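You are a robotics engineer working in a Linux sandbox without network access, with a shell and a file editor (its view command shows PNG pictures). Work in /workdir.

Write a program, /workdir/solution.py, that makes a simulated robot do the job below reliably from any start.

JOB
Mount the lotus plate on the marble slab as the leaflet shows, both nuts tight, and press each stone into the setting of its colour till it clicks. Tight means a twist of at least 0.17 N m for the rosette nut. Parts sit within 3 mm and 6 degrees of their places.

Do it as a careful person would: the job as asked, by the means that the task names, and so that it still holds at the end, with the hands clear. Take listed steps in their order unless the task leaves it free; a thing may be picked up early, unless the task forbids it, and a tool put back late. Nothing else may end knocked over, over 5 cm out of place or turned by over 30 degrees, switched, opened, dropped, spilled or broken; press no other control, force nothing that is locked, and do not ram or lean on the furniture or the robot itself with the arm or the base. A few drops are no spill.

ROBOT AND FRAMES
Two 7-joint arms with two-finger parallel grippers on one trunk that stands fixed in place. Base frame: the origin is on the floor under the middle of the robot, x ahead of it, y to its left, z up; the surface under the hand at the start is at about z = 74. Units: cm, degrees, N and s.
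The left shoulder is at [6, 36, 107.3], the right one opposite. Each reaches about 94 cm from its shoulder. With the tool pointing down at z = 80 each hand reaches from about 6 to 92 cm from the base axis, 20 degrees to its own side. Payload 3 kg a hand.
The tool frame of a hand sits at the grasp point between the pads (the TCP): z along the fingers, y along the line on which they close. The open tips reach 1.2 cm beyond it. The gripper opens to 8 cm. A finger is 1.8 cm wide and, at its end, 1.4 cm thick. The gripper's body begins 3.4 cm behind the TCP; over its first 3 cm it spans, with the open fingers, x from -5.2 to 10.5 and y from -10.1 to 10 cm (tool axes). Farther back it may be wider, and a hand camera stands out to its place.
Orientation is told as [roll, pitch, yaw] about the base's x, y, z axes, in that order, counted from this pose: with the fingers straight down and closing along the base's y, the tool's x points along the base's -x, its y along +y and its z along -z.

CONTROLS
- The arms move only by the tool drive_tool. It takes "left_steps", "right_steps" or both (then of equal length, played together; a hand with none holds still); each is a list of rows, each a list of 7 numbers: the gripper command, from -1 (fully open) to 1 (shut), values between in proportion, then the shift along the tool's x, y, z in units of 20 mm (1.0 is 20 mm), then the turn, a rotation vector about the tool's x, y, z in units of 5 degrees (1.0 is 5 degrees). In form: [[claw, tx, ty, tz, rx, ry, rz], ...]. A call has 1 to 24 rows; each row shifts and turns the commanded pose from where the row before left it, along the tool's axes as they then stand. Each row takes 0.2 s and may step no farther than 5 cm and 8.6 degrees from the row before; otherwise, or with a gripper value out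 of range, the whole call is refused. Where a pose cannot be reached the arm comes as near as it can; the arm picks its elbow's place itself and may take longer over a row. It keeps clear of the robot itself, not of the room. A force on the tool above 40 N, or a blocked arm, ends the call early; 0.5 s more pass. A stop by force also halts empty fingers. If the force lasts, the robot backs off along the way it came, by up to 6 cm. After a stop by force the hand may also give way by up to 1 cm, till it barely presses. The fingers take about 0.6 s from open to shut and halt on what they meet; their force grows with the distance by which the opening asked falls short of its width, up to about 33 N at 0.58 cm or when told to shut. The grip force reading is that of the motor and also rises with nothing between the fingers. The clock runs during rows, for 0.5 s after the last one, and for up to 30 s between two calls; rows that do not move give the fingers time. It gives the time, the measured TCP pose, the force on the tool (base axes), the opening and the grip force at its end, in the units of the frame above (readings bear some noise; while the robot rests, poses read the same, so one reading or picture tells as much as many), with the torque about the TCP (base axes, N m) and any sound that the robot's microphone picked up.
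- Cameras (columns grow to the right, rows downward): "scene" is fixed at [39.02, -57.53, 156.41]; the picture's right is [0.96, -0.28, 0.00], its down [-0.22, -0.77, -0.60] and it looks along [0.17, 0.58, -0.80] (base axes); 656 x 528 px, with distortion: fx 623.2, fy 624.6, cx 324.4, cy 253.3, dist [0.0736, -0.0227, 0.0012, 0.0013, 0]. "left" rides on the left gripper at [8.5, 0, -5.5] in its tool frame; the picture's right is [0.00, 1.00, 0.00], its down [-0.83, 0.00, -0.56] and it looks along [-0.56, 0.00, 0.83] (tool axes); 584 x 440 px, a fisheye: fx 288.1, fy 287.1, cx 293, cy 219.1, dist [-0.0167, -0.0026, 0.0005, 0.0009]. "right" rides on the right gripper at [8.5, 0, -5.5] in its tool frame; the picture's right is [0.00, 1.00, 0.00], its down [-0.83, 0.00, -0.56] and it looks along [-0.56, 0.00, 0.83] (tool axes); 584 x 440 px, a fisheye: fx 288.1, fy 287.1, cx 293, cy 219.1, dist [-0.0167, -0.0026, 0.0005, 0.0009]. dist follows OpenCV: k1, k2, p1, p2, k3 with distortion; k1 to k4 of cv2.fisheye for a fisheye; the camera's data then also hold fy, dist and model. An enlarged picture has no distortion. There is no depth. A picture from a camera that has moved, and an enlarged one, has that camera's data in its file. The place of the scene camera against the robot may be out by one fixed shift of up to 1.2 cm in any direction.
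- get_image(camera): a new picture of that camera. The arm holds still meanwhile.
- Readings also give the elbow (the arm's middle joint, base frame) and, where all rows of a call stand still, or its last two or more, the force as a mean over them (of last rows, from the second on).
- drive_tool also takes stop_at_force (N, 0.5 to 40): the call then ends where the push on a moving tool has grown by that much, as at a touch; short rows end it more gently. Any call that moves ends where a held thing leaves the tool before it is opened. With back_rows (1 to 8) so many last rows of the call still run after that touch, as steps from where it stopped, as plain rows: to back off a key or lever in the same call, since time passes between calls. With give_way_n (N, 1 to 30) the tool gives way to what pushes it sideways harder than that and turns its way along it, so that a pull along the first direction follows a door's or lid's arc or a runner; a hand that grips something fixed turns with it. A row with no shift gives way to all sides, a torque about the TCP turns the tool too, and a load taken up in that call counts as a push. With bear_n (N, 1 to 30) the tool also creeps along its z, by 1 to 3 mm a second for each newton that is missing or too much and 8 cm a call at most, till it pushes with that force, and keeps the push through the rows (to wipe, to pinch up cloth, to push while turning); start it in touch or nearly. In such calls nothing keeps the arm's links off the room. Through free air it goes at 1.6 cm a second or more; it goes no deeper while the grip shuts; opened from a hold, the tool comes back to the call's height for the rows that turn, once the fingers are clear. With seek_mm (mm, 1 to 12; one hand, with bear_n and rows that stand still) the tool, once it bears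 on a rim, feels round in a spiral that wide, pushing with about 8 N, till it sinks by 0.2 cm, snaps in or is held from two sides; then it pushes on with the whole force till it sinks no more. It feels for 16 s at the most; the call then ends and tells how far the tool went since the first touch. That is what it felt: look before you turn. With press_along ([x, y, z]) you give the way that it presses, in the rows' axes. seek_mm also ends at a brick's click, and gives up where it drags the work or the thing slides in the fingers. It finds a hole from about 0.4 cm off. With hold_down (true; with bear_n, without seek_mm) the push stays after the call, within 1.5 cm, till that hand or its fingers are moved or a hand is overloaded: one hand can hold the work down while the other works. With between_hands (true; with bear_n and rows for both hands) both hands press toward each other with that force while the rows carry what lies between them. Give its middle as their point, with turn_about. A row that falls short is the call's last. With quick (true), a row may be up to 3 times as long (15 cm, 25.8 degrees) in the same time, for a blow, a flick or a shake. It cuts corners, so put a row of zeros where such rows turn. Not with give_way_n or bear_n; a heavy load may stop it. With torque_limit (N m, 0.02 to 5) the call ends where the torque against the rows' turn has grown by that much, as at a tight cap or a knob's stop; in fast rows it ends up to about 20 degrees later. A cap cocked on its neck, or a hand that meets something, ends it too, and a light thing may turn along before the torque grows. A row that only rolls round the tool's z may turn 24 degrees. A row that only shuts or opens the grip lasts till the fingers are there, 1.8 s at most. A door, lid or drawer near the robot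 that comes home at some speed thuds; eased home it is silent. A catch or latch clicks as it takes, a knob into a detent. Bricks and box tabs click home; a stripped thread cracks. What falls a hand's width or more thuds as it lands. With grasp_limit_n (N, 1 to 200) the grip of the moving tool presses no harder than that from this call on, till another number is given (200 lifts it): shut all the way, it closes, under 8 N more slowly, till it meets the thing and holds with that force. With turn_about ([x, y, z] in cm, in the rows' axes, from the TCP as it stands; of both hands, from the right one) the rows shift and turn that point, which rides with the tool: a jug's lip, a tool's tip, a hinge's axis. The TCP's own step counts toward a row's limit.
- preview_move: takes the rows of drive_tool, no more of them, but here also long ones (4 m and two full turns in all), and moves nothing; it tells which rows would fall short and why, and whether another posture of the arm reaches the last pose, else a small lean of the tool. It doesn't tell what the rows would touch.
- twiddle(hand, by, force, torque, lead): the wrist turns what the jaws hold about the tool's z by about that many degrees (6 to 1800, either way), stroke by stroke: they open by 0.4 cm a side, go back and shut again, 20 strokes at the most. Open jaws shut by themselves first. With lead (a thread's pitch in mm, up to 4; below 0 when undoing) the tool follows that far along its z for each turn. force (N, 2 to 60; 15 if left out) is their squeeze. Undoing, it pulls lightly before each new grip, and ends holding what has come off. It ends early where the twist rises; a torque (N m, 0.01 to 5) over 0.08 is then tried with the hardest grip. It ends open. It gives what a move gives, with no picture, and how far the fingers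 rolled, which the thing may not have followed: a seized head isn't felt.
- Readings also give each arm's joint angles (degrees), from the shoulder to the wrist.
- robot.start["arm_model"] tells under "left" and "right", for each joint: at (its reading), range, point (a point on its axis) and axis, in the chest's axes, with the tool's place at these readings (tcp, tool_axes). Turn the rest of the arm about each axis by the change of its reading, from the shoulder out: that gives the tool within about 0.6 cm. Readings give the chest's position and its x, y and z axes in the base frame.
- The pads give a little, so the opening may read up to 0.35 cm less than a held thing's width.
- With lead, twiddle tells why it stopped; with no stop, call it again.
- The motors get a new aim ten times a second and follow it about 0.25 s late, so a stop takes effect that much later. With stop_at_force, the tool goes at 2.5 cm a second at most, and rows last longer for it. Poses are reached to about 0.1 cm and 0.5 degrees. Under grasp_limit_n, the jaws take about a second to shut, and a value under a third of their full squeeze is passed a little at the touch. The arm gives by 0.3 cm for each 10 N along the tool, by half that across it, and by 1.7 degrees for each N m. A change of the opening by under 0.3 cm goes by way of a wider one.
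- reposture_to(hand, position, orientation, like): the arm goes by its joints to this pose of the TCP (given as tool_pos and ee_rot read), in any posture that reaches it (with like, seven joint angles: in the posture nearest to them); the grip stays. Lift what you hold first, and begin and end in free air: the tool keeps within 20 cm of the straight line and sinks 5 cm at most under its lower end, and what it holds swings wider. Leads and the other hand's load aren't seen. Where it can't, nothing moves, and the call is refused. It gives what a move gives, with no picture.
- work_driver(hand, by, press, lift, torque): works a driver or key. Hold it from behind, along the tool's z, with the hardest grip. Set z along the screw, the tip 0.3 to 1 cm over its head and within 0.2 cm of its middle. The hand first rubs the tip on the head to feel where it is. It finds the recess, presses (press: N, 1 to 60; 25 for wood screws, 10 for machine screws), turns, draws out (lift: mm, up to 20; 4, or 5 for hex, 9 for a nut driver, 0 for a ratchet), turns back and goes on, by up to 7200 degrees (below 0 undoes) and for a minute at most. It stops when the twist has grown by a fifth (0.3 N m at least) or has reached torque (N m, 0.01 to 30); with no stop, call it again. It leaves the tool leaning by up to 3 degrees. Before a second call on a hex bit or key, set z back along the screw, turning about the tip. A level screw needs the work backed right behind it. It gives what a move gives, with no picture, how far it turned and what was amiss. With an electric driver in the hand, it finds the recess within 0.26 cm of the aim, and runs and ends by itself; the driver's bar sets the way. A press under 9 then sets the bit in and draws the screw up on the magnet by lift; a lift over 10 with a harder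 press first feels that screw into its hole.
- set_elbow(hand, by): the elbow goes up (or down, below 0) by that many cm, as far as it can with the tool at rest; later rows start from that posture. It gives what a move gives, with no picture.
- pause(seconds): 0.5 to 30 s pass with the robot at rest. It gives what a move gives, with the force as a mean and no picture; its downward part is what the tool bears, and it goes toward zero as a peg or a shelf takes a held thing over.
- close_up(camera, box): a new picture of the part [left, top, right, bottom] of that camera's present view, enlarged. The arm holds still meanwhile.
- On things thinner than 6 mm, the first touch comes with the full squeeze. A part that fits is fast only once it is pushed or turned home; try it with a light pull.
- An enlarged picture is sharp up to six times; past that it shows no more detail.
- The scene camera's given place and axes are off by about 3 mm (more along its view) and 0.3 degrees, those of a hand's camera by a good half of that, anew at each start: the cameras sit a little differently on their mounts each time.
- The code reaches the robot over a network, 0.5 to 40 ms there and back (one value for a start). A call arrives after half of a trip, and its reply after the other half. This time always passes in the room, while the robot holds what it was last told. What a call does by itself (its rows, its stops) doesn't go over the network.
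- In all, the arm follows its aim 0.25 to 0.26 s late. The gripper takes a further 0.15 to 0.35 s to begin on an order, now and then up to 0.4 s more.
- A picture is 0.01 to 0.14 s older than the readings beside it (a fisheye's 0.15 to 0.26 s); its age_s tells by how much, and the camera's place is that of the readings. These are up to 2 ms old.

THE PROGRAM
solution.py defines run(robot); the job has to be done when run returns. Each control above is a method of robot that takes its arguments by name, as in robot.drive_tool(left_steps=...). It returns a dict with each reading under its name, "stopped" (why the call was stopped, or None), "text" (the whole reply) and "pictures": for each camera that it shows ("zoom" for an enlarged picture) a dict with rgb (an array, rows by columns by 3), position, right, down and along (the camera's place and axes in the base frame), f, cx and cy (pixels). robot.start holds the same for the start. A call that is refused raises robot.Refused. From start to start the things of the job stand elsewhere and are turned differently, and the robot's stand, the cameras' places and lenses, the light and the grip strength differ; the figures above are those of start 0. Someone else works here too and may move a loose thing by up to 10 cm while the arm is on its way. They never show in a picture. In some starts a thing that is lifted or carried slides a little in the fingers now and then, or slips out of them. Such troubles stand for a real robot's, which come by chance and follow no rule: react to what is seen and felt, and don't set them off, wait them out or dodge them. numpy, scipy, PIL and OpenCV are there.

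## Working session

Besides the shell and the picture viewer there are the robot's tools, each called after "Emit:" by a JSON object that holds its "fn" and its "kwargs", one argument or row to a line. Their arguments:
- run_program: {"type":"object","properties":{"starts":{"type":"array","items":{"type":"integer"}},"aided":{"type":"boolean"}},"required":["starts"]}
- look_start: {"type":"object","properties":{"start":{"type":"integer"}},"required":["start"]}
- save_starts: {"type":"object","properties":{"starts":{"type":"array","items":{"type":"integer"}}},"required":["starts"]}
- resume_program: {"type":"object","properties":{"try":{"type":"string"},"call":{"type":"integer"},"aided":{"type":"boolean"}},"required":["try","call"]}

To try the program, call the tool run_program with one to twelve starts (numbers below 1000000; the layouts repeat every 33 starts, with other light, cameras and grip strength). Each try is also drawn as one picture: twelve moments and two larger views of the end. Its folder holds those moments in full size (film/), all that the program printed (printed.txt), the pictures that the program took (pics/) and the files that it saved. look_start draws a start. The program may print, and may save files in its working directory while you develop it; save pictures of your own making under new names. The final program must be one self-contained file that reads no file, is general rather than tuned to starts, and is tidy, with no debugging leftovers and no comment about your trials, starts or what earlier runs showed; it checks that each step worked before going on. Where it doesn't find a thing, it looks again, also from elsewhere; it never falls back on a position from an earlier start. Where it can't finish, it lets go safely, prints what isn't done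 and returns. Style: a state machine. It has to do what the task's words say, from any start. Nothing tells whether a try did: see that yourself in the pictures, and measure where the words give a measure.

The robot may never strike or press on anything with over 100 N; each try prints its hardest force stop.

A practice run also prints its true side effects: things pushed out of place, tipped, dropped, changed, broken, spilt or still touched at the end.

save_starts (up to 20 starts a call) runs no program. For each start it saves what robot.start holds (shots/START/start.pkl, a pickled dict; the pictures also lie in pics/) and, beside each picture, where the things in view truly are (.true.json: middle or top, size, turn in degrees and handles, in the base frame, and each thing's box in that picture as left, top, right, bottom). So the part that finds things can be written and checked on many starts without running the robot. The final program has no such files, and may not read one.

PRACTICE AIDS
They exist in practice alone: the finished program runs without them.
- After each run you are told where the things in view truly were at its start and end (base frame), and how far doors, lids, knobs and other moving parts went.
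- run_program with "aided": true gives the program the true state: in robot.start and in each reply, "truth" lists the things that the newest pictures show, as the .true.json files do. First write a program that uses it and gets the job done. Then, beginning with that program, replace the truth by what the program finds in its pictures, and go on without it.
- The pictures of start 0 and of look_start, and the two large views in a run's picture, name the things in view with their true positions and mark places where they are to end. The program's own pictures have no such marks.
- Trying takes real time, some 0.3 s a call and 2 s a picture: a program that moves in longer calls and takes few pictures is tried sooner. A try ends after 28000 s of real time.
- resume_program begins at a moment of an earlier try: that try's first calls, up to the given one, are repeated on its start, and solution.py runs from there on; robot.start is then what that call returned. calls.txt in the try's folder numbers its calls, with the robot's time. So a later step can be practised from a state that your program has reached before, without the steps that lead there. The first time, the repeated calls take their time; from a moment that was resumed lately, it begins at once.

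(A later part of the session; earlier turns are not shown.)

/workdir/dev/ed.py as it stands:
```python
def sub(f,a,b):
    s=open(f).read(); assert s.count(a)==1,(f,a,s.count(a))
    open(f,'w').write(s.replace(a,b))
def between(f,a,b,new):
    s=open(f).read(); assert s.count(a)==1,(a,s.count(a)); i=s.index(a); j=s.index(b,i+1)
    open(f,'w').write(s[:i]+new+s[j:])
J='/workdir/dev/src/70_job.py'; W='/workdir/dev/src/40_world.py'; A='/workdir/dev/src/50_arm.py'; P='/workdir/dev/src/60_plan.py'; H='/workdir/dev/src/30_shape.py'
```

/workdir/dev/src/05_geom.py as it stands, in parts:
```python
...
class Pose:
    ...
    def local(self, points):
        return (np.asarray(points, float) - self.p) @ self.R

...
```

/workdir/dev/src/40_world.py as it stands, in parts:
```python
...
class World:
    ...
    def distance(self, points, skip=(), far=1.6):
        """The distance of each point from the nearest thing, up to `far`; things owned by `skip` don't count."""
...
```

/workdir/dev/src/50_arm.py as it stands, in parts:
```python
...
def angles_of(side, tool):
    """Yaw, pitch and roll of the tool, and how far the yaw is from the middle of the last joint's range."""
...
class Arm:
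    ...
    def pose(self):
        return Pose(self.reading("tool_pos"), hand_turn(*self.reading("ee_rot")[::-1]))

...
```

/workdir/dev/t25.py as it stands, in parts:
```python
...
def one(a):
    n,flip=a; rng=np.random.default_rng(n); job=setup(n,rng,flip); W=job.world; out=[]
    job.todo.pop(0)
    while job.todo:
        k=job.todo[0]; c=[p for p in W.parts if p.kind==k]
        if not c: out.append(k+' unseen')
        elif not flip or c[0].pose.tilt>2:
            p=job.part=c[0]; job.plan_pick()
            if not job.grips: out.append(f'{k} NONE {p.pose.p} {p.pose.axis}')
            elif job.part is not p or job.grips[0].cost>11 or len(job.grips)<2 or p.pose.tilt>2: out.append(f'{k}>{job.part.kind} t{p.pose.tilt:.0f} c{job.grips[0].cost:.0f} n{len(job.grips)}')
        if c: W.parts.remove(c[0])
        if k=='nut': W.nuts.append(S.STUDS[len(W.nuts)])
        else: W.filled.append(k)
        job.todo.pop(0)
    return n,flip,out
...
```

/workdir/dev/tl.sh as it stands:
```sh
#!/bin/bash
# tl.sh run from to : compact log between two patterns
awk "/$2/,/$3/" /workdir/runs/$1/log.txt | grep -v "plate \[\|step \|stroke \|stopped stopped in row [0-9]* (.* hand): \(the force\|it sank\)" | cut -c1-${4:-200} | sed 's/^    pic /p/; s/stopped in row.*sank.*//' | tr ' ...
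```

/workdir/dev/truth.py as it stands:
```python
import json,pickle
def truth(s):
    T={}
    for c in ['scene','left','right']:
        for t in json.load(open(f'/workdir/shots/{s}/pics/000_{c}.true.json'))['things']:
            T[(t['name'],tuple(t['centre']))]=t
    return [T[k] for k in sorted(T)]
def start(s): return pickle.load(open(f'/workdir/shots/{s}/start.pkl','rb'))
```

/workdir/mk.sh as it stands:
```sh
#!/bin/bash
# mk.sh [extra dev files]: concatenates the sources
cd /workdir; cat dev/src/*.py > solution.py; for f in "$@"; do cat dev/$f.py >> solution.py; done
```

```bash
cd /workdir/dev; python3 - <<'E'
from ed import *
sub('t25.py',"elif not flip or c[0].pose.tilt>2:","elif c[0].pose.tilt>2 or (not flip and (c[0].pose.p[0]>80 or W.distance(c[0].pose.p+[0,0,.5],['table','board',c[0]],5.)<3.5 or abs(W.board.local(c[0].pose.p)[0]+18)<3)):")
sub('t25.py',"out.append(f'{k}>{job.part.kind} t{p.pose.tilt:.0f} c{job.grips[0].cost:.0f} n{len(job.grips)}')","out.append(f'{k}>{job.part.kind} t{p.pose.tilt:.0f} c{job.grips[0].cost:.0f} n{len(job.grips)}'+(f' {S.angles_of(job.grips[0].arm.side,job.grips[0].tool)[0].round()} {job.grips[0].hold.p} w{job.grips[0].width:.2f} o{job.grips[0].opening:.2f}' if job.grips[0].cost>15 else ''))")
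E
time python3 t25.py
```

```text
0 0 ['yellow>yellow t90 c6 n4', 'orange>orange t180 c13 n3', 'blue>blue t90 c6 n4']
0 1 ['yellow>yellow t90 c6 n6', 'orange>orange t180 c13 n3', 'blue>blue t90 c6 n4']
4 0 ['nut>nut t35 c3 n10', 'pink>pink t90 c6 n8']
4 1 ['nut>nut t35 c3 n10', 'pink>pink t90 c6 n4']
5 0 ['nut>nut t151 c10 n8']
5 1 ['nut>nut t151 c10 n7']
6 0 ['black>black t90 c6 n6', 'pink>pink t128 c11 n8']
6 1 ['black>black t90 c6 n4', 'pink>pink t128 c14 n5']
7 0 ['white>white t90 c10 n4']
7 1 ['white>white t90 c6 n5']
8 0 ['nut>nut t151 c10 n4']
8 1 ['nut>nut t151 c10 n8']
9 0 ['green>green t90 c6 n4']
9 1 ['green>green t90 c6 n4']
10 0 ['teal>teal t90 c12 n5']
10 1 ['teal>teal t90 c7 n4']
11 0 ['black>black t180 c12 n10']
11 1 ['black>black t180 c12 n10']
15 0 ['nut>nut t152 c10 n8']
15 1 ['nut>nut t152 c10 n13']
17 0 ['nut>nut t33 c3 n10', 'teal>teal t90 c12 n9']
17 1 ['nut>nut t33 c3 n10', 'teal>teal t90 c8 n8']
21 0 ['red>red t90 c4 n6']
21 1 ['red>red t90 c5 n6']
23 0 ['black>black t90 c7 n8']
23 1 ['black>black t90 c6 n4']
24 0 ['orange>orange t90 c14 n4']
24 1 ['orange>orange t90 c11 n5']
25 0 ['pink NONE [89.51 -5.6  74.77] [-0.93  0.36  0.  ]']
25 1 ['pink>pink t90 c22 n1 [181.  36.   0.] [0.14 0.   1.42] w1.58 o3.04']
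27 0 ['green>green t168 c13 n4', 'pink>pink t90 c16 n3 [-181.   30.    0.] [-0.6  -0.    1.07] w1.71 o3.17']
27 1 ['green>green t168 c19 n7 [167.  39. -10.] [-0.48  0.    1.37] w1.58 o2.58', 'pink>pink t90 c16 n3 [-181.   30.   -0.] [-0.6  -0.    1.07] w1.71 o3.17']
29 0 ['nut>nut t151 c10 n10']
29 1 ['nut>nut t151 c11 n10']
31 0 ['teal>teal t90 c11 n7']
31 1 ['teal>teal t90 c8 n6']
32 0 ['nut>nut t47 c3 n6']
32 1 ['nut>nut t47 c3 n10']
real	7m24.061s
user	14m25.783s
sys	0m1.795s
```

```bash
cd /workdir; ./mk.sh log
```

```text
(no output)
```

Emit:
{"fn": "run_program", "kwargs": {
  "starts": [289,288,295,269,276,290,294,281,293,296]
}}

```text
start 289: the program ran to its end; ended at 1578 s after 1052 calls; force stops 0; side effects: none; picture: runs/034_start289/film.png
truly, at the start (base frame, cm): marble slab middle [71.0, -5.0, 77.0], turned -90.0 degrees; lotus plate middle [75.5, 17.8, 76.0], turned 0.0 degrees; rosette nut middle [56.1, 21.6, 76.1], turned -136.0 degrees; rosette nut middle [63.2, -19.7, 76.1], turned 121.0 degrees; white stone middle [74.6, -31.0, 76.0], turned 176.0 degrees; purple stone middle [65.4, -30.5, 76.0], turned -148.0 degrees; orange stone middle [77.8, -22.8, 76.0], turned 158.0 degrees; teal stone middle [84.9, -2.2, 76.0], turned 89.0 degrees; pink stone middle [89.4, -5.7, 74.8], turned 69.0 degrees; green stone middle [83.9, -27.0, 76.0], turned 113.0 degrees; black stone middle [57.8, -11.6, 76.0], turned 151.0 degrees; red stone middle [49.9, -13.0, 75.4], turned -60.0 degrees; blue stone middle [53.7, -31.0, 74.8], turned 113.0 degrees; yellow stone middle [87.8, 5.1, 76.0], turned -95.0 degrees; folded blue t-shirt middle [74.6, -53.6, 76.9], turned -89.0 degrees; folded blue t-shirt middle [75.9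, -53.3, 74.9], turned -91.0 degrees
truly, at the end (base frame, cm): marble slab middle [71.1, -4.9, 77.0], turned -90.0 degrees; lotus plate middle [72.8, -4.8, 78.2], turned -90.0 degrees; rosette nut middle [71.1, 3.9, 78.7], turned -129.0 degrees; rosette nut middle [71.1, -13.7, 78.7], turned -174.0 degrees; white stone middle [66.6, -4.8, 78.7], turned -165.0 degrees; purple stone middle [67.9, -7.9, 78.7], turned -67.0 degrees; orange stone middle [67.9, -1.7, 78.7], turned 119.0 degrees; teal stone middle [78.6, -4.8, 78.7], turned -76.0 degrees; pink stone middle [89.4, -5.7, 74.8], turned 69.0 degrees; green stone middle [75.4, -4.8, 78.7], turned 114.0 degrees; black stone middle [71.0, -0.4, 78.7], turned 161.0 degrees; red stone middle [71.0, -4.8, 79.2], turned -59.0 degrees; blue stone middle [74.1, -7.9, 78.7], turned -8.0 degrees; yellow stone middle [71.0, -9.2, 78.7], turned -64.0 degrees; blue work t-shirt middle [69.9, 39.1, 79.0]
cpu 687; mount_plate: the plate's holes missed the studs | A nut holds a twist of 0.25 N m. | A nut holds a twist of 0.23 N m. | set down teal | set down yellow | pick: no way was found to grip it | pick: no way was found to grip it | pick: no way was found to grip it | pick: no way was found to grip it | pick: no way was found to grip it | pick: no way was found to grip it | pick: no way was found to grip it | pick: no way was found to grip it | pick: no way was found to grip it | Not done: pink

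start 288: the program ran to its end; ended at 952 s after 778 calls; force stops 0; side effects: none; picture: runs/034_start288/film.png
truly, at the start (base frame, cm): marble slab middle [66.0, 0.0, 77.0], turned -90.0 degrees; lotus plate middle [70.5, 22.8, 76.0], turned 0.0 degrees; rosette nut middle [52.6, 10.7, 76.1], turned -89.0 degrees; rosette nut middle [47.0, 17.8, 74.9], turned 35.0 degrees; white stone middle [53.6, 2.7, 76.0], turned -79.0 degrees; purple stone middle [70.3, -27.5, 76.0], turned -50.0 degrees; orange stone middle [87.5, -24.7, 74.8], turned -103.0 degrees; teal stone middle [52.1, -24.8, 76.0], turned 126.0 degrees; pink stone middle [58.4, -22.2, 76.0], turned -61.0 degrees; green stone middle [71.7, -22.2, 76.0], turned 48.0 degrees; black stone middle [53.3, -4.8, 76.0], turned -5.0 degrees; red stone middle [49.6, -20.6, 75.4], turned 28.0 degrees; blue stone middle [46.1, -9.7, 74.8], turned -151.0 degrees; yellow stone middle [82.7, -10.5, 76.0], turned -171.0 degrees; grey work board middle [67.0, 0.0, 74.6], turned -90.0 degrees; blue work t-shirt middle [64.9, 44.0, 79.0]
truly, at the end (base frame, cm): marble slab middle [66.0, 0.0, 77.0], turned -90.0 degrees; lotus plate middle [67.8, 0.0, 78.2], turned -91.0 degrees; rosette nut middle [66.0, -8.8, 78.7], turned -5.0 degrees; rosette nut middle [66.1, 8.8, 78.7], turned -143.0 degrees; white stone middle [61.7, 0.1, 78.7], turned -80.0 degrees; purple stone middle [62.9, -3.0, 78.7], turned 29.0 degrees; orange stone middle [63.0, 3.2, 78.7], turned -87.0 degrees; teal stone middle [73.7, 0.0, 78.7], turned 125.0 degrees; pink stone middle [69.2, 3.1, 78.7], turned -142.0 degrees; green stone middle [70.5, 0.0, 78.7], turned 27.0 degrees; black stone middle [66.1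, 4.5, 78.7], turned 33.0 degrees; red stone middle [66.1, 0.1, 79.2], turned 27.0 degrees; blue stone middle [69.2, -3.1, 78.7], turned 138.0 degrees; yellow stone middle [66.0, -4.3, 78.7], turned 168.0 degrees; blue work t-shirt middle [64.9, 44.0, 79.0]; folded blue t-shirt middle [69.5, -48.6, 76.9], turned -90.0 degrees
cpu 139; A nut holds a twist of 0.35 N m. | A nut holds a twist of 0.35 N m. | set down orange | The plate is mounted, both nuts are tight and all stones are set.

start 295: the program ran to its end; ended at 1163 s after 941 calls; force stops 0; side effects: none; picture: runs/034_start295/film.png
truly, at the start (base frame, cm): marble slab middle [71.0, -5.0, 77.0], turned -90.0 degrees; lotus plate middle [75.5, 17.8, 76.0], turned 0.0 degrees; rosette nut middle [51.3, -12.0, 74.9], turned 105.0 degrees; rosette nut middle [56.3, 16.9, 76.1], turned 15.0 degrees; white stone middle [77.4, -20.8, 76.0], turned 85.0 degrees; purple stone middle [87.0, -29.6, 76.0], turned -66.0 degrees; orange stone middle [71.5, -26.8, 76.0], turned 68.0 degrees; teal stone middle [89.5, -22.1, 74.8], turned -83.0 degrees; pink stone middle [85.4, -26.3, 76.0], turned -3.0 degrees; green stone middle [56.2, -30.8, 76.0], turned 159.0 degrees; black stone middle [86.9, -1.4, 76.0], turned 80.0 degrees; red stone middle [65.1, -21.4, 76.5], turned 77.0 degrees; blue stone middle [58.9, -19.2, 76.0], turned -165.0 degrees; yellow stone middle [86.1, -10.4, 76.0], turned 73.0 degrees; grey work board middle [72.0, -5.0, 74.6], turned -90.0 degrees
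truly, at the end (base frame, cm): marble slab middle [71.0, -4.9, 77.0], turned -90.0 degrees; lotus plate middle [72.8, -4.9, 78.2], turned -90.0 degrees; rosette nut middle [71.0, -13.7, 78.7], turned -130.0 degrees; rosette nut middle [71.0, 3.9, 78.7], turned 128.0 degrees; white stone middle [66.6, -4.8, 78.7], turned 94.0 degrees; purple stone middle [67.9, -8.0, 78.7], turned -107.0 degrees; orange stone middle [67.9, -1.7, 78.7], turned -12.0 degrees; teal stone middle [78.6, -4.9, 78.7], turned 108.0 degrees; pink stone middle [74.1, -1.8, 78.7], turned -33.0 degrees; green stone middle [75.4, -4.9, 78.7], turned 68.0 degrees; black stone middle [71.0, -0.5, 78.7], turned 26.0 degrees; red stone middle [71.0, -4.9, 79.2], turned 77.0 degrees; blue stone middle [74.1, -8.0, 78.7], turned 133.0 degrees; yellow stone middle [71.0, -9.3, 78.7], turned 33.0 degrees; blue work t-shirt middle [69.9, 39.1, 79.0]
cpu 149; start_nut: the left hand was stopped on its way: stopped in row 14 (le | A nut holds a twist of 0.28 N m. | A nut holds a twist of 0.30 N m. | set down teal | pick: the fingers met something on their way down | set down teal | set down black | press_stone: the stone slid in the fingers | The plate is mounted, both nuts are tight and all stones are set.

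start 269: the program ran to its end; ended at 985 s after 836 calls; force stops 0; side effects: none; picture: runs/034_start269/film.png
truly, at the start (base frame, cm): marble slab middle [71.0, 0.0, 77.0], turned -90.0 degrees; lotus plate middle [75.5, 22.8, 76.0], turned 0.0 degrees; rosette nut middle [52.4, -11.7, 74.9], turned 175.0 degrees; rosette nut middle [60.3, 28.0, 76.1], turned -100.0 degrees; white stone middle [53.3, -3.4, 74.8], turned -148.0 degrees; purple stone middle [57.5, -19.4, 76.0], turned -65.0 degrees; orange stone middle [57.4, -3.1, 76.0], turned 117.0 degrees; teal stone middle [59.5, -15.8, 76.0], turned 111.0 degrees; pink stone middle [80.1, -22.6, 76.0], turned 29.0 degrees; green stone middle [61.4, -24.4, 76.0], turned 135.0 degrees; black stone middle [82.6, -27.7, 76.0], turned 89.0 degrees; red stone middle [64.7, -15.6, 76.5], turned -68.0 degrees; blue stone middle [53.5, -23.4, 74.8], turned 82.0 degrees; yellow stone middle [84.4, -14.4, 76.0], turned -22.0 degrees; folded blue t-shirt middle [74.5, -48.6, 76.9], turned -90.0 degrees; blue work t-shirt middle [69.9, 44.0, 79.0]
truly, at the end (base frame, cm): marble slab middle [71.1, 0.0, 77.0], turned -90.0 degrees; lotus plate middle [72.8, 0.1, 78.2], turned -91.0 degrees; rosette nut middle [71.1, -8.8, 78.7], turned 135.0 degrees; rosette nut middle [71.1, 8.8, 78.7], turned -125.0 degrees; white stone middle [66.7, 0.1, 78.7], turned -139.0 degrees; purple stone middle [67.9, -3.0, 78.7], turned 13.0 degrees; orange stone middle [68.0, 3.2, 78.7], turned 165.0 degrees; teal stone middle [78.7, 0.0, 78.7], turned 49.0 degrees; pink stone middle [74.2, 3.2, 78.7], turned -62.0 degrees; green stone middle [75.5, 0.0, 78.7], turned 115.0 degrees; black stone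 middle [71.2, 4.5, 78.7], turned 108.0 degrees; red stone middle [71.1, 0.1, 79.2], turned -69.0 degrees; blue stone middle [74.2, -3.1, 78.7], turned -38.0 degrees; yellow stone middle [71.0, -4.3, 78.7], turned 18.0 degrees; blue work t-shirt middle [69.9, 44.0, 79.0]
cpu 105; A nut holds a twist of 0.33 N m. | set down nut | set down nut | A nut holds a twist of 0.29 N m. | The plate is mounted, both nuts are tight and all stones are set.

start 276: the program ran to its end; ended at 931 s after 782 calls; force stops 0; side effects: none; picture: runs/034_start276/film.png
truly, at the start (base frame, cm): marble slab middle [66.0, 0.0, 77.0], turned -90.0 degrees; lotus plate middle [70.5, 22.8, 76.0], turned 0.0 degrees; rosette nut middle [52.8, 7.3, 76.1], turned -42.0 degrees; rosette nut middle [47.0, 5.7, 74.9], turned 109.0 degrees; white stone middle [82.0, -3.3, 76.0], turned 15.0 degrees; purple stone middle [78.3, -8.1, 76.0], turned 22.0 degrees; orange stone middle [55.3, -19.9, 76.0], turned -133.0 degrees; teal stone middle [74.9, -21.4, 76.0], turned -138.0 degrees; pink stone middle [81.4, 0.1, 76.0], turned -56.0 degrees; green stone middle [80.0, -14.4, 76.0], turned 153.0 degrees; black stone middle [77.0, -27.3, 76.0], turned 20.0 degrees; red stone middle [47.8, -7.0, 75.4], turned 92.0 degrees; blue stone middle [64.4, -15.1, 76.0], turned 96.0 degrees; yellow stone middle [81.3, -24.0, 76.0], turned 97.0 degrees; blue work t-shirt middle [64.9, 44.0, 79.0]; washing basket middle [73.5, 44.4, 77.0], turned -90.0 degrees
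truly, at the end (base frame, cm): marble slab middle [66.0, 0.0, 77.0], turned -90.0 degrees; lotus plate middle [67.8, 0.0, 78.2], turned -90.0 degrees; rosette nut middle [66.0, -8.8, 78.7], turned 17.0 degrees; rosette nut middle [66.0, 8.8, 78.7], turned -81.0 degrees; white stone middle [61.7, 0.0, 78.7], turned 13.0 degrees; purple stone middle [62.9, -3.1, 78.7], turned -18.0 degrees; orange stone middle [63.0, 3.1, 78.7], turned -134.0 degrees; teal stone middle [73.7, -0.1, 78.7], turned 169.0 degrees; pink stone middle [69.2, 3.1, 78.7], turned -37.0 degrees; green stone middle [70.5, -0.1, 78.7], turned 163.0 degrees; black stone middle [66.1, 4.4, 78.7], turned 17.0 degrees; red stone middle [66.1, 0.0, 79.2], turned 91.0 degrees; blue stone middle [69.2, -3.2, 78.7], turned -174.0 degrees; yellow stone middle [66.0, -4.4, 78.7], turned 97.0 degrees; blue work t-shirt middle [64.9, 44.0, 79.0]; folded blue t-shirt middle [69.5, -48.6, 76.9], turned -90.0 degrees
cpu 109; pick: it is no longer where it was | A nut holds a twist of 0.27 N m. | A nut holds a twist of 0.30 N m. | press_stone: the stone slid in the fingers | The plate is mounted, both nuts are tight and all stones are set.

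start 290: the program ran to its end; ended at 905 s after 752 calls; force stops 0; side effects: none; picture: runs/034_start290/film.png
truly, at the start (base frame, cm): marble slab middle [68.1, -11.3, 77.0], turned 168.0 degrees; lotus plate middle [70.5, 12.7, 76.0], turned 0.0 degrees; rosette nut middle [55.4, 13.1, 76.1], turned -9.0 degrees; rosette nut middle [51.2, -9.0, 76.1], turned -125.0 degrees; white stone middle [64.0, -28.4, 76.0], turned 74.0 degrees; purple stone middle [48.5, -35.5, 74.8], turned 31.0 degrees; orange stone middle [50.1, -19.3, 74.8], turned -162.0 degrees; teal stone middle [47.9, -22.9, 74.8], turned -127.0 degrees; pink stone middle [46.2, -9.5, 74.8], turned 178.0 degrees; green stone middle [74.0, -32.8, 76.0], turned 134.0 degrees; black stone middle [54.4, -28.1, 76.0], turned -82.0 degrees; red stone middle [76.5, -38.5, 76.5], turned 84.0 degrees; blue stone middle [46.3, -16.9, 74.8], turned -102.0 degrees; yellow stone middle [80.7, -27.1, 76.0], turned 106.0 degrees; blue work t-shirt middle [64.9, 34.0, 79.0]; grey work board middle [67.0, -10.0, 74.6], turned -90.0 degrees
truly, at the end (base frame, cm): marble slab middle [68.1, -11.3, 77.0], turned 168.0 degrees; lotus plate middle [67.7, -13.0, 78.2], turned 168.0 degrees; rosette nut middle [59.5, -9.4, 78.7], turned 110.0 degrees; rosette nut middle [76.7, -13.2, 78.7], turned -6.0 degrees; white stone middle [69.0, -7.0, 78.7], turned 72.0 degrees; purple stone middle [65.7, -7.6, 78.7], turned 78.0 degrees; orange stone middle [71.8, -8.9, 78.7], turned 145.0 degrees; teal stone middle [66.4, -18.8, 78.7], turned -129.0 degrees; pink stone middle [70.4, -15.0, 78.7], turned 177.0 degrees; green stone middle [67.1, -15.6, 78.7], turned 122.0 degrees; black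 stone middle [72.4, -12.3, 78.7], turned -83.0 degrees; red stone middle [68.1, -11.3, 79.2], turned 82.0 degrees; blue stone middle [64.4, -13.7, 78.7], turned 175.0 degrees; yellow stone middle [63.8, -10.4, 78.7], turned 103.0 degrees; blue work t-shirt middle [64.9, 34.0, 79.0]
cpu 104; A nut holds a twist of 0.31 N m. | A nut holds a twist of 0.36 N m. | The plate is mounted, both nuts are tight and all stones are set.

start 294: the program ran to its end; ended at 982 s after 829 calls; force stops 0; side effects: none; picture: runs/034_start294/film.png
truly, at the start (base frame, cm): marble slab middle [66.0, 0.0, 77.0], turned -90.0 degrees; lotus plate middle [70.5, 22.8, 76.0], turned 0.0 degrees; rosette nut middle [53.3, 3.8, 76.1], turned -4.0 degrees; rosette nut middle [79.8, 4.9, 76.1], turned -163.0 degrees; white stone middle [81.2, -17.0, 76.0], turned 30.0 degrees; purple stone middle [48.3, -4.5, 74.8], turned 61.0 degrees; orange stone middle [82.2, -11.1, 76.0], turned 100.0 degrees; teal stone middle [52.6, -14.2, 76.0], turned 160.0 degrees; pink stone middle [48.5, -27.0, 74.8], turned -98.0 degrees; green stone middle [56.3, -23.9, 76.0], turned -31.0 degrees; black stone middle [64.3, -26.6, 76.0], turned -70.0 degrees; red stone middle [79.4, -3.3, 76.5], turned 30.0 degrees; blue stone middle [80.0, -28.5, 76.0], turned -69.0 degrees; yellow stone middle [50.0, -10.1, 74.8], turned 88.0 degrees; grey work board middle [67.0, 0.0, 74.6], turned -90.0 degrees; folded blue t-shirt middle [69.6, -48.6, 76.9], turned -89.0 degrees
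truly, at the end (base frame, cm): marble slab middle [66.0, 0.1, 77.0], turned -90.0 degrees; lotus plate middle [67.8, 0.2, 78.2], turned -90.0 degrees; rosette nut middle [66.0, 8.9, 78.7], turned -157.0 degrees; rosette nut middle [66.0, -8.7, 78.7], turned -104.0 degrees; white stone middle [61.7, 0.2, 78.7], turned 29.0 degrees; purple stone middle [62.9, -2.9, 78.7], turned -2.0 degrees; orange stone middle [63.0, 3.3, 78.7], turned 119.0 degrees; teal stone middle [73.7, 0.1, 78.7], turned 159.0 degrees; pink stone middle [69.2, 3.3, 78.7], turned -159.0 degrees; green stone middle [70.5, 0.1, 78.7], turned -22.0 degrees; black stone middle [66.1, 4.6, 78.7], turned -53.0 degrees; red stone middle [66.1, 0.2, 79.2], turned 30.0 degrees; blue stone middle [69.2, -3.0, 78.7], turned 29.0 degrees; yellow stone middle [66.0, -4.2, 78.7], turned 107.0 degrees; blue work t-shirt middle [64.9, 44.1, 79.0]; folded blue t-shirt middle [69.6, -48.6, 76.9], turned -89.0 degrees
cpu 129; A nut holds a twist of 0.35 N m. | A nut holds a twist of 0.34 N m. | pick: it is no longer where it was | The plate is mounted, both nuts are tight and all stones are set.

start 281: the program ran to its end; ended at 1266 s after 1029 calls; force stops 0; side effects: none; picture: runs/034_start281/film.png
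truly, at the start (base frame, cm): marble slab middle [60.9, -0.6, 77.0], turned -80.0 degrees; lotus plate middle [70.5, 22.8, 76.0], turned 0.0 degrees; rosette nut middle [47.6, 27.1, 74.9], turned 128.0 degrees; rosette nut middle [49.6, 18.7, 75.4], turned 105.0 degrees; white stone middle [77.7, -25.1, 76.0], turned 99.0 degrees; purple stone middle [53.5, -22.7, 76.0], turned 86.0 degrees; orange stone middle [44.9, -10.1, 74.8], turned -119.0 degrees; teal stone middle [84.5, -1.4, 74.8], turned -90.0 degrees; pink stone middle [81.6, -16.0, 76.0], turned -129.0 degrees; green stone middle [59.1, -27.1, 76.0], turned 9.0 degrees; black stone middle [66.6, -23.8, 76.0], turned -142.0 degrees; red stone middle [61.4, -20.6, 76.5], turned 78.0 degrees; blue stone middle [49.0, -25.4, 74.8], turned -128.0 degrees; yellow stone middle [75.7, -10.3, 76.0], turned 67.0 degrees; grey work board middle [67.0, 0.0, 74.6], turned -90.0 degrees; blue work t-shirt middle [64.9, 44.1, 79.0]
truly, at the end (base frame, cm): marble slab middle [60.9, -0.6, 77.0], turned -80.0 degrees; lotus plate middle [62.7, -0.3, 78.2], turned -80.0 degrees; rosette nut middle [62.4, -9.3, 78.7], turned 105.0 degrees; rosette nut middle [59.4, 8.1, 78.7], turned -28.0 degrees; white stone middle [56.6, -1.3, 78.7], turned 118.0 degrees; purple stone middle [58.4, -4.2, 78.7], turned 5.0 degrees; orange stone middle [57.4, 1.9, 78.7], turned -119.0 degrees; teal stone middle [68.5, 0.7, 78.7], turned -57.0 degrees; pink stone middle [63.5, 3.0, 78.7], turned -110.0 degrees; green stone middle [65.3, 0.2, 78.7], turned 21.0 degrees; black stone middle [60.2, 3.7, 78.7], turned -173.0 degrees; red stone middle [61.0, -0.6, 79.2], turned 77.0 degrees; blue stone middle [64.6, -3.1, 78.7], turned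 -78.0 degrees; yellow stone middle [61.7, -4.9, 78.7], turned 66.0 degrees; blue work t-shirt middle [64.9, 44.1, 79.0]; folded blue t-shirt middle [69.6, -48.6, 76.9], turned -89.0 degrees
cpu 168; mount_plate: the plate's holes missed the studs | measure_slab: the slab is not where it was | measure_slab: the slab is not where it was | measure_slab: the slab is not where it was | measure_slab: the slab is not where it was | measure_slab: the slab is not where it was | set down nut | A nut holds a twist of 0.24 N m. | A nut holds a twist of 0.25 N m. | set down teal | set down teal | The plate is mounted, both nuts are tight and all stones are set.

start 293: the program ran to its end; ended at 1004 s after 843 calls; force stops 0; side effects: none; picture: runs/034_start293/film.png
truly, at the start (base frame, cm): marble slab middle [66.0, 0.0, 77.0], turned -90.0 degrees; lotus plate middle [70.5, 22.8, 76.0], turned 0.0 degrees; rosette nut middle [46.4, 22.7, 74.9], turned -126.0 degrees; rosette nut middle [47.6, -8.6, 74.9], turned 102.0 degrees; white stone middle [75.2, -20.1, 76.0], turned 119.0 degrees; purple stone middle [51.3, -24.3, 76.0], turned 167.0 degrees; orange stone middle [45.2, -16.7, 74.8], turned 25.0 degrees; teal stone middle [80.8, -21.4, 76.0], turned 44.0 degrees; pink stone middle [46.2, -2.7, 74.8], turned 176.0 degrees; green stone middle [46.6, -10.4, 74.8], turned 113.0 degrees; black stone middle [81.5, -6.0, 76.0], turned 180.0 degrees; red stone middle [52.1, 3.3, 76.5], turned 164.0 degrees; blue stone middle [76.5, -28.2, 76.0], turned 109.0 degrees; yellow stone middle [80.5, 9.8, 76.0], turned -124.0 degrees; grey work board middle [67.0, 0.0, 74.6], turned -90.0 degrees; folded blue t-shirt middle [69.6, -48.6, 76.9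], turned -89.0 degrees
truly, at the end (base frame, cm): marble slab middle [66.0, 0.1, 77.0], turned -90.0 degrees; lotus plate middle [67.9, 0.0, 78.2], turned -90.0 degrees; rosette nut middle [66.0, 8.9, 78.7], turned 64.0 degrees; rosette nut middle [66.0, -8.7, 78.7], turned -48.0 degrees; white stone middle [61.7, 0.1, 78.7], turned 158.0 degrees; purple stone middle [63.0, -3.1, 78.7], turned -112.0 degrees; orange stone middle [63.0, 3.2, 78.7], turned 95.0 degrees; teal stone middle [73.7, 0.0, 78.7], turned 25.0 degrees; pink stone middle [69.2, 3.1, 78.7], turned 135.0 degrees; green stone middle [70.5, 0.0, 78.7], turned 114.0 degrees; black stone middle [66.1, 4.4, 78.7], turned 180.0 degrees; red stone middle [66.1, 0.0, 79.2], turned 164.0 degrees; blue stone middle [69.2, -3.1, 78.7], turned 17.0 degrees; yellow stone middle [66.1, -4.4, 78.7], turned -135.0 degrees; blue work t-shirt middle [64.9, 44.1, 79.0]; folded blue t-shirt middle [69.6, -48.6, 76.9], turned -89.0 degrees
cpu 113; A nut holds a twist of 0.24 N m. | set down nut | set down nut | A nut holds a twist of 0.25 N m. | press_stone: the stone slid in the fingers | The plate is mounted, both nuts are tight and all stones are set.

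start 296: the program ran to its end; ended at 974 s after 834 calls; force stops 0; side effects: none; picture: runs/034_start296/film.png
truly, at the start (base frame, cm): marble slab middle [66.0, 0.0, 77.0], turned -90.0 degrees; lotus plate middle [70.5, 22.8, 76.0], turned 0.0 degrees; rosette nut middle [50.0, -1.5, 75.5], turned -96.0 degrees; rosette nut middle [52.4, 22.5, 76.1], turned -170.0 degrees; white stone middle [50.1, -17.9, 74.8], turned -87.0 degrees; purple stone middle [49.3, -23.2, 74.8], turned 85.0 degrees; orange stone middle [64.2, -18.5, 76.0], turned 147.0 degrees; teal stone middle [51.7, -7.5, 76.0], turned 47.0 degrees; pink stone middle [58.6, -26.6, 76.0], turned 102.0 degrees; green stone middle [71.7, -23.2, 76.0], turned 65.0 degrees; black stone middle [55.4, -14.5, 76.0], turned -75.0 degrees; red stone middle [82.4, -12.2, 76.5], turned -143.0 degrees; blue stone middle [81.7, -2.3, 76.0], turned 151.0 degrees; yellow stone middle [52.4, -24.3, 76.0], turned 156.0 degrees; blue work t-shirt middle [64.9, 44.1, 79.0]; washing basket middle [73.5, 44.4, 77.0], turned -90.0 degrees
truly, at the end (base frame, cm): marble slab middle [66.0, 0.1, 77.0], turned -90.0 degrees; lotus plate middle [67.7, 0.1, 78.2], turned -91.0 degrees; rosette nut middle [66.0, 8.9, 78.7], turned 133.0 degrees; rosette nut middle [66.0, -8.7, 78.7], turned -59.0 degrees; white stone middle [61.5, 0.2, 78.7], turned -88.0 degrees; purple stone middle [62.8, -2.9, 78.7], turned 43.0 degrees; orange stone middle [62.9, 3.3, 78.7], turned -132.0 degrees; teal stone middle [73.5, 0.1, 78.7], turned 44.0 degrees; pink stone middle [69.1, 3.2, 78.7], turned 102.0 degrees; green stone middle [70.3, 0.1, 78.7], turned 75.0 degrees; black stone middle [66.0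, 4.6, 78.7], turned -57.0 degrees; red stone middle [65.9, 0.2, 79.2], turned -143.0 degrees; blue stone middle [69.0, -3.0, 78.7], turned 151.0 degrees; yellow stone middle [65.9, -4.2, 78.7], turned 114.0 degrees; blue work t-shirt middle [64.9, 44.1, 79.0]; folded blue t-shirt middle [69.6, -48.6, 76.9], turned -89.0 degrees
cpu 120; set down nut | A nut holds a twist of 0.31 N m. | A nut holds a twist of 0.36 N m. | pick: it is no longer where it was | The plate is mounted, both nuts are tight and all stones are set.
```

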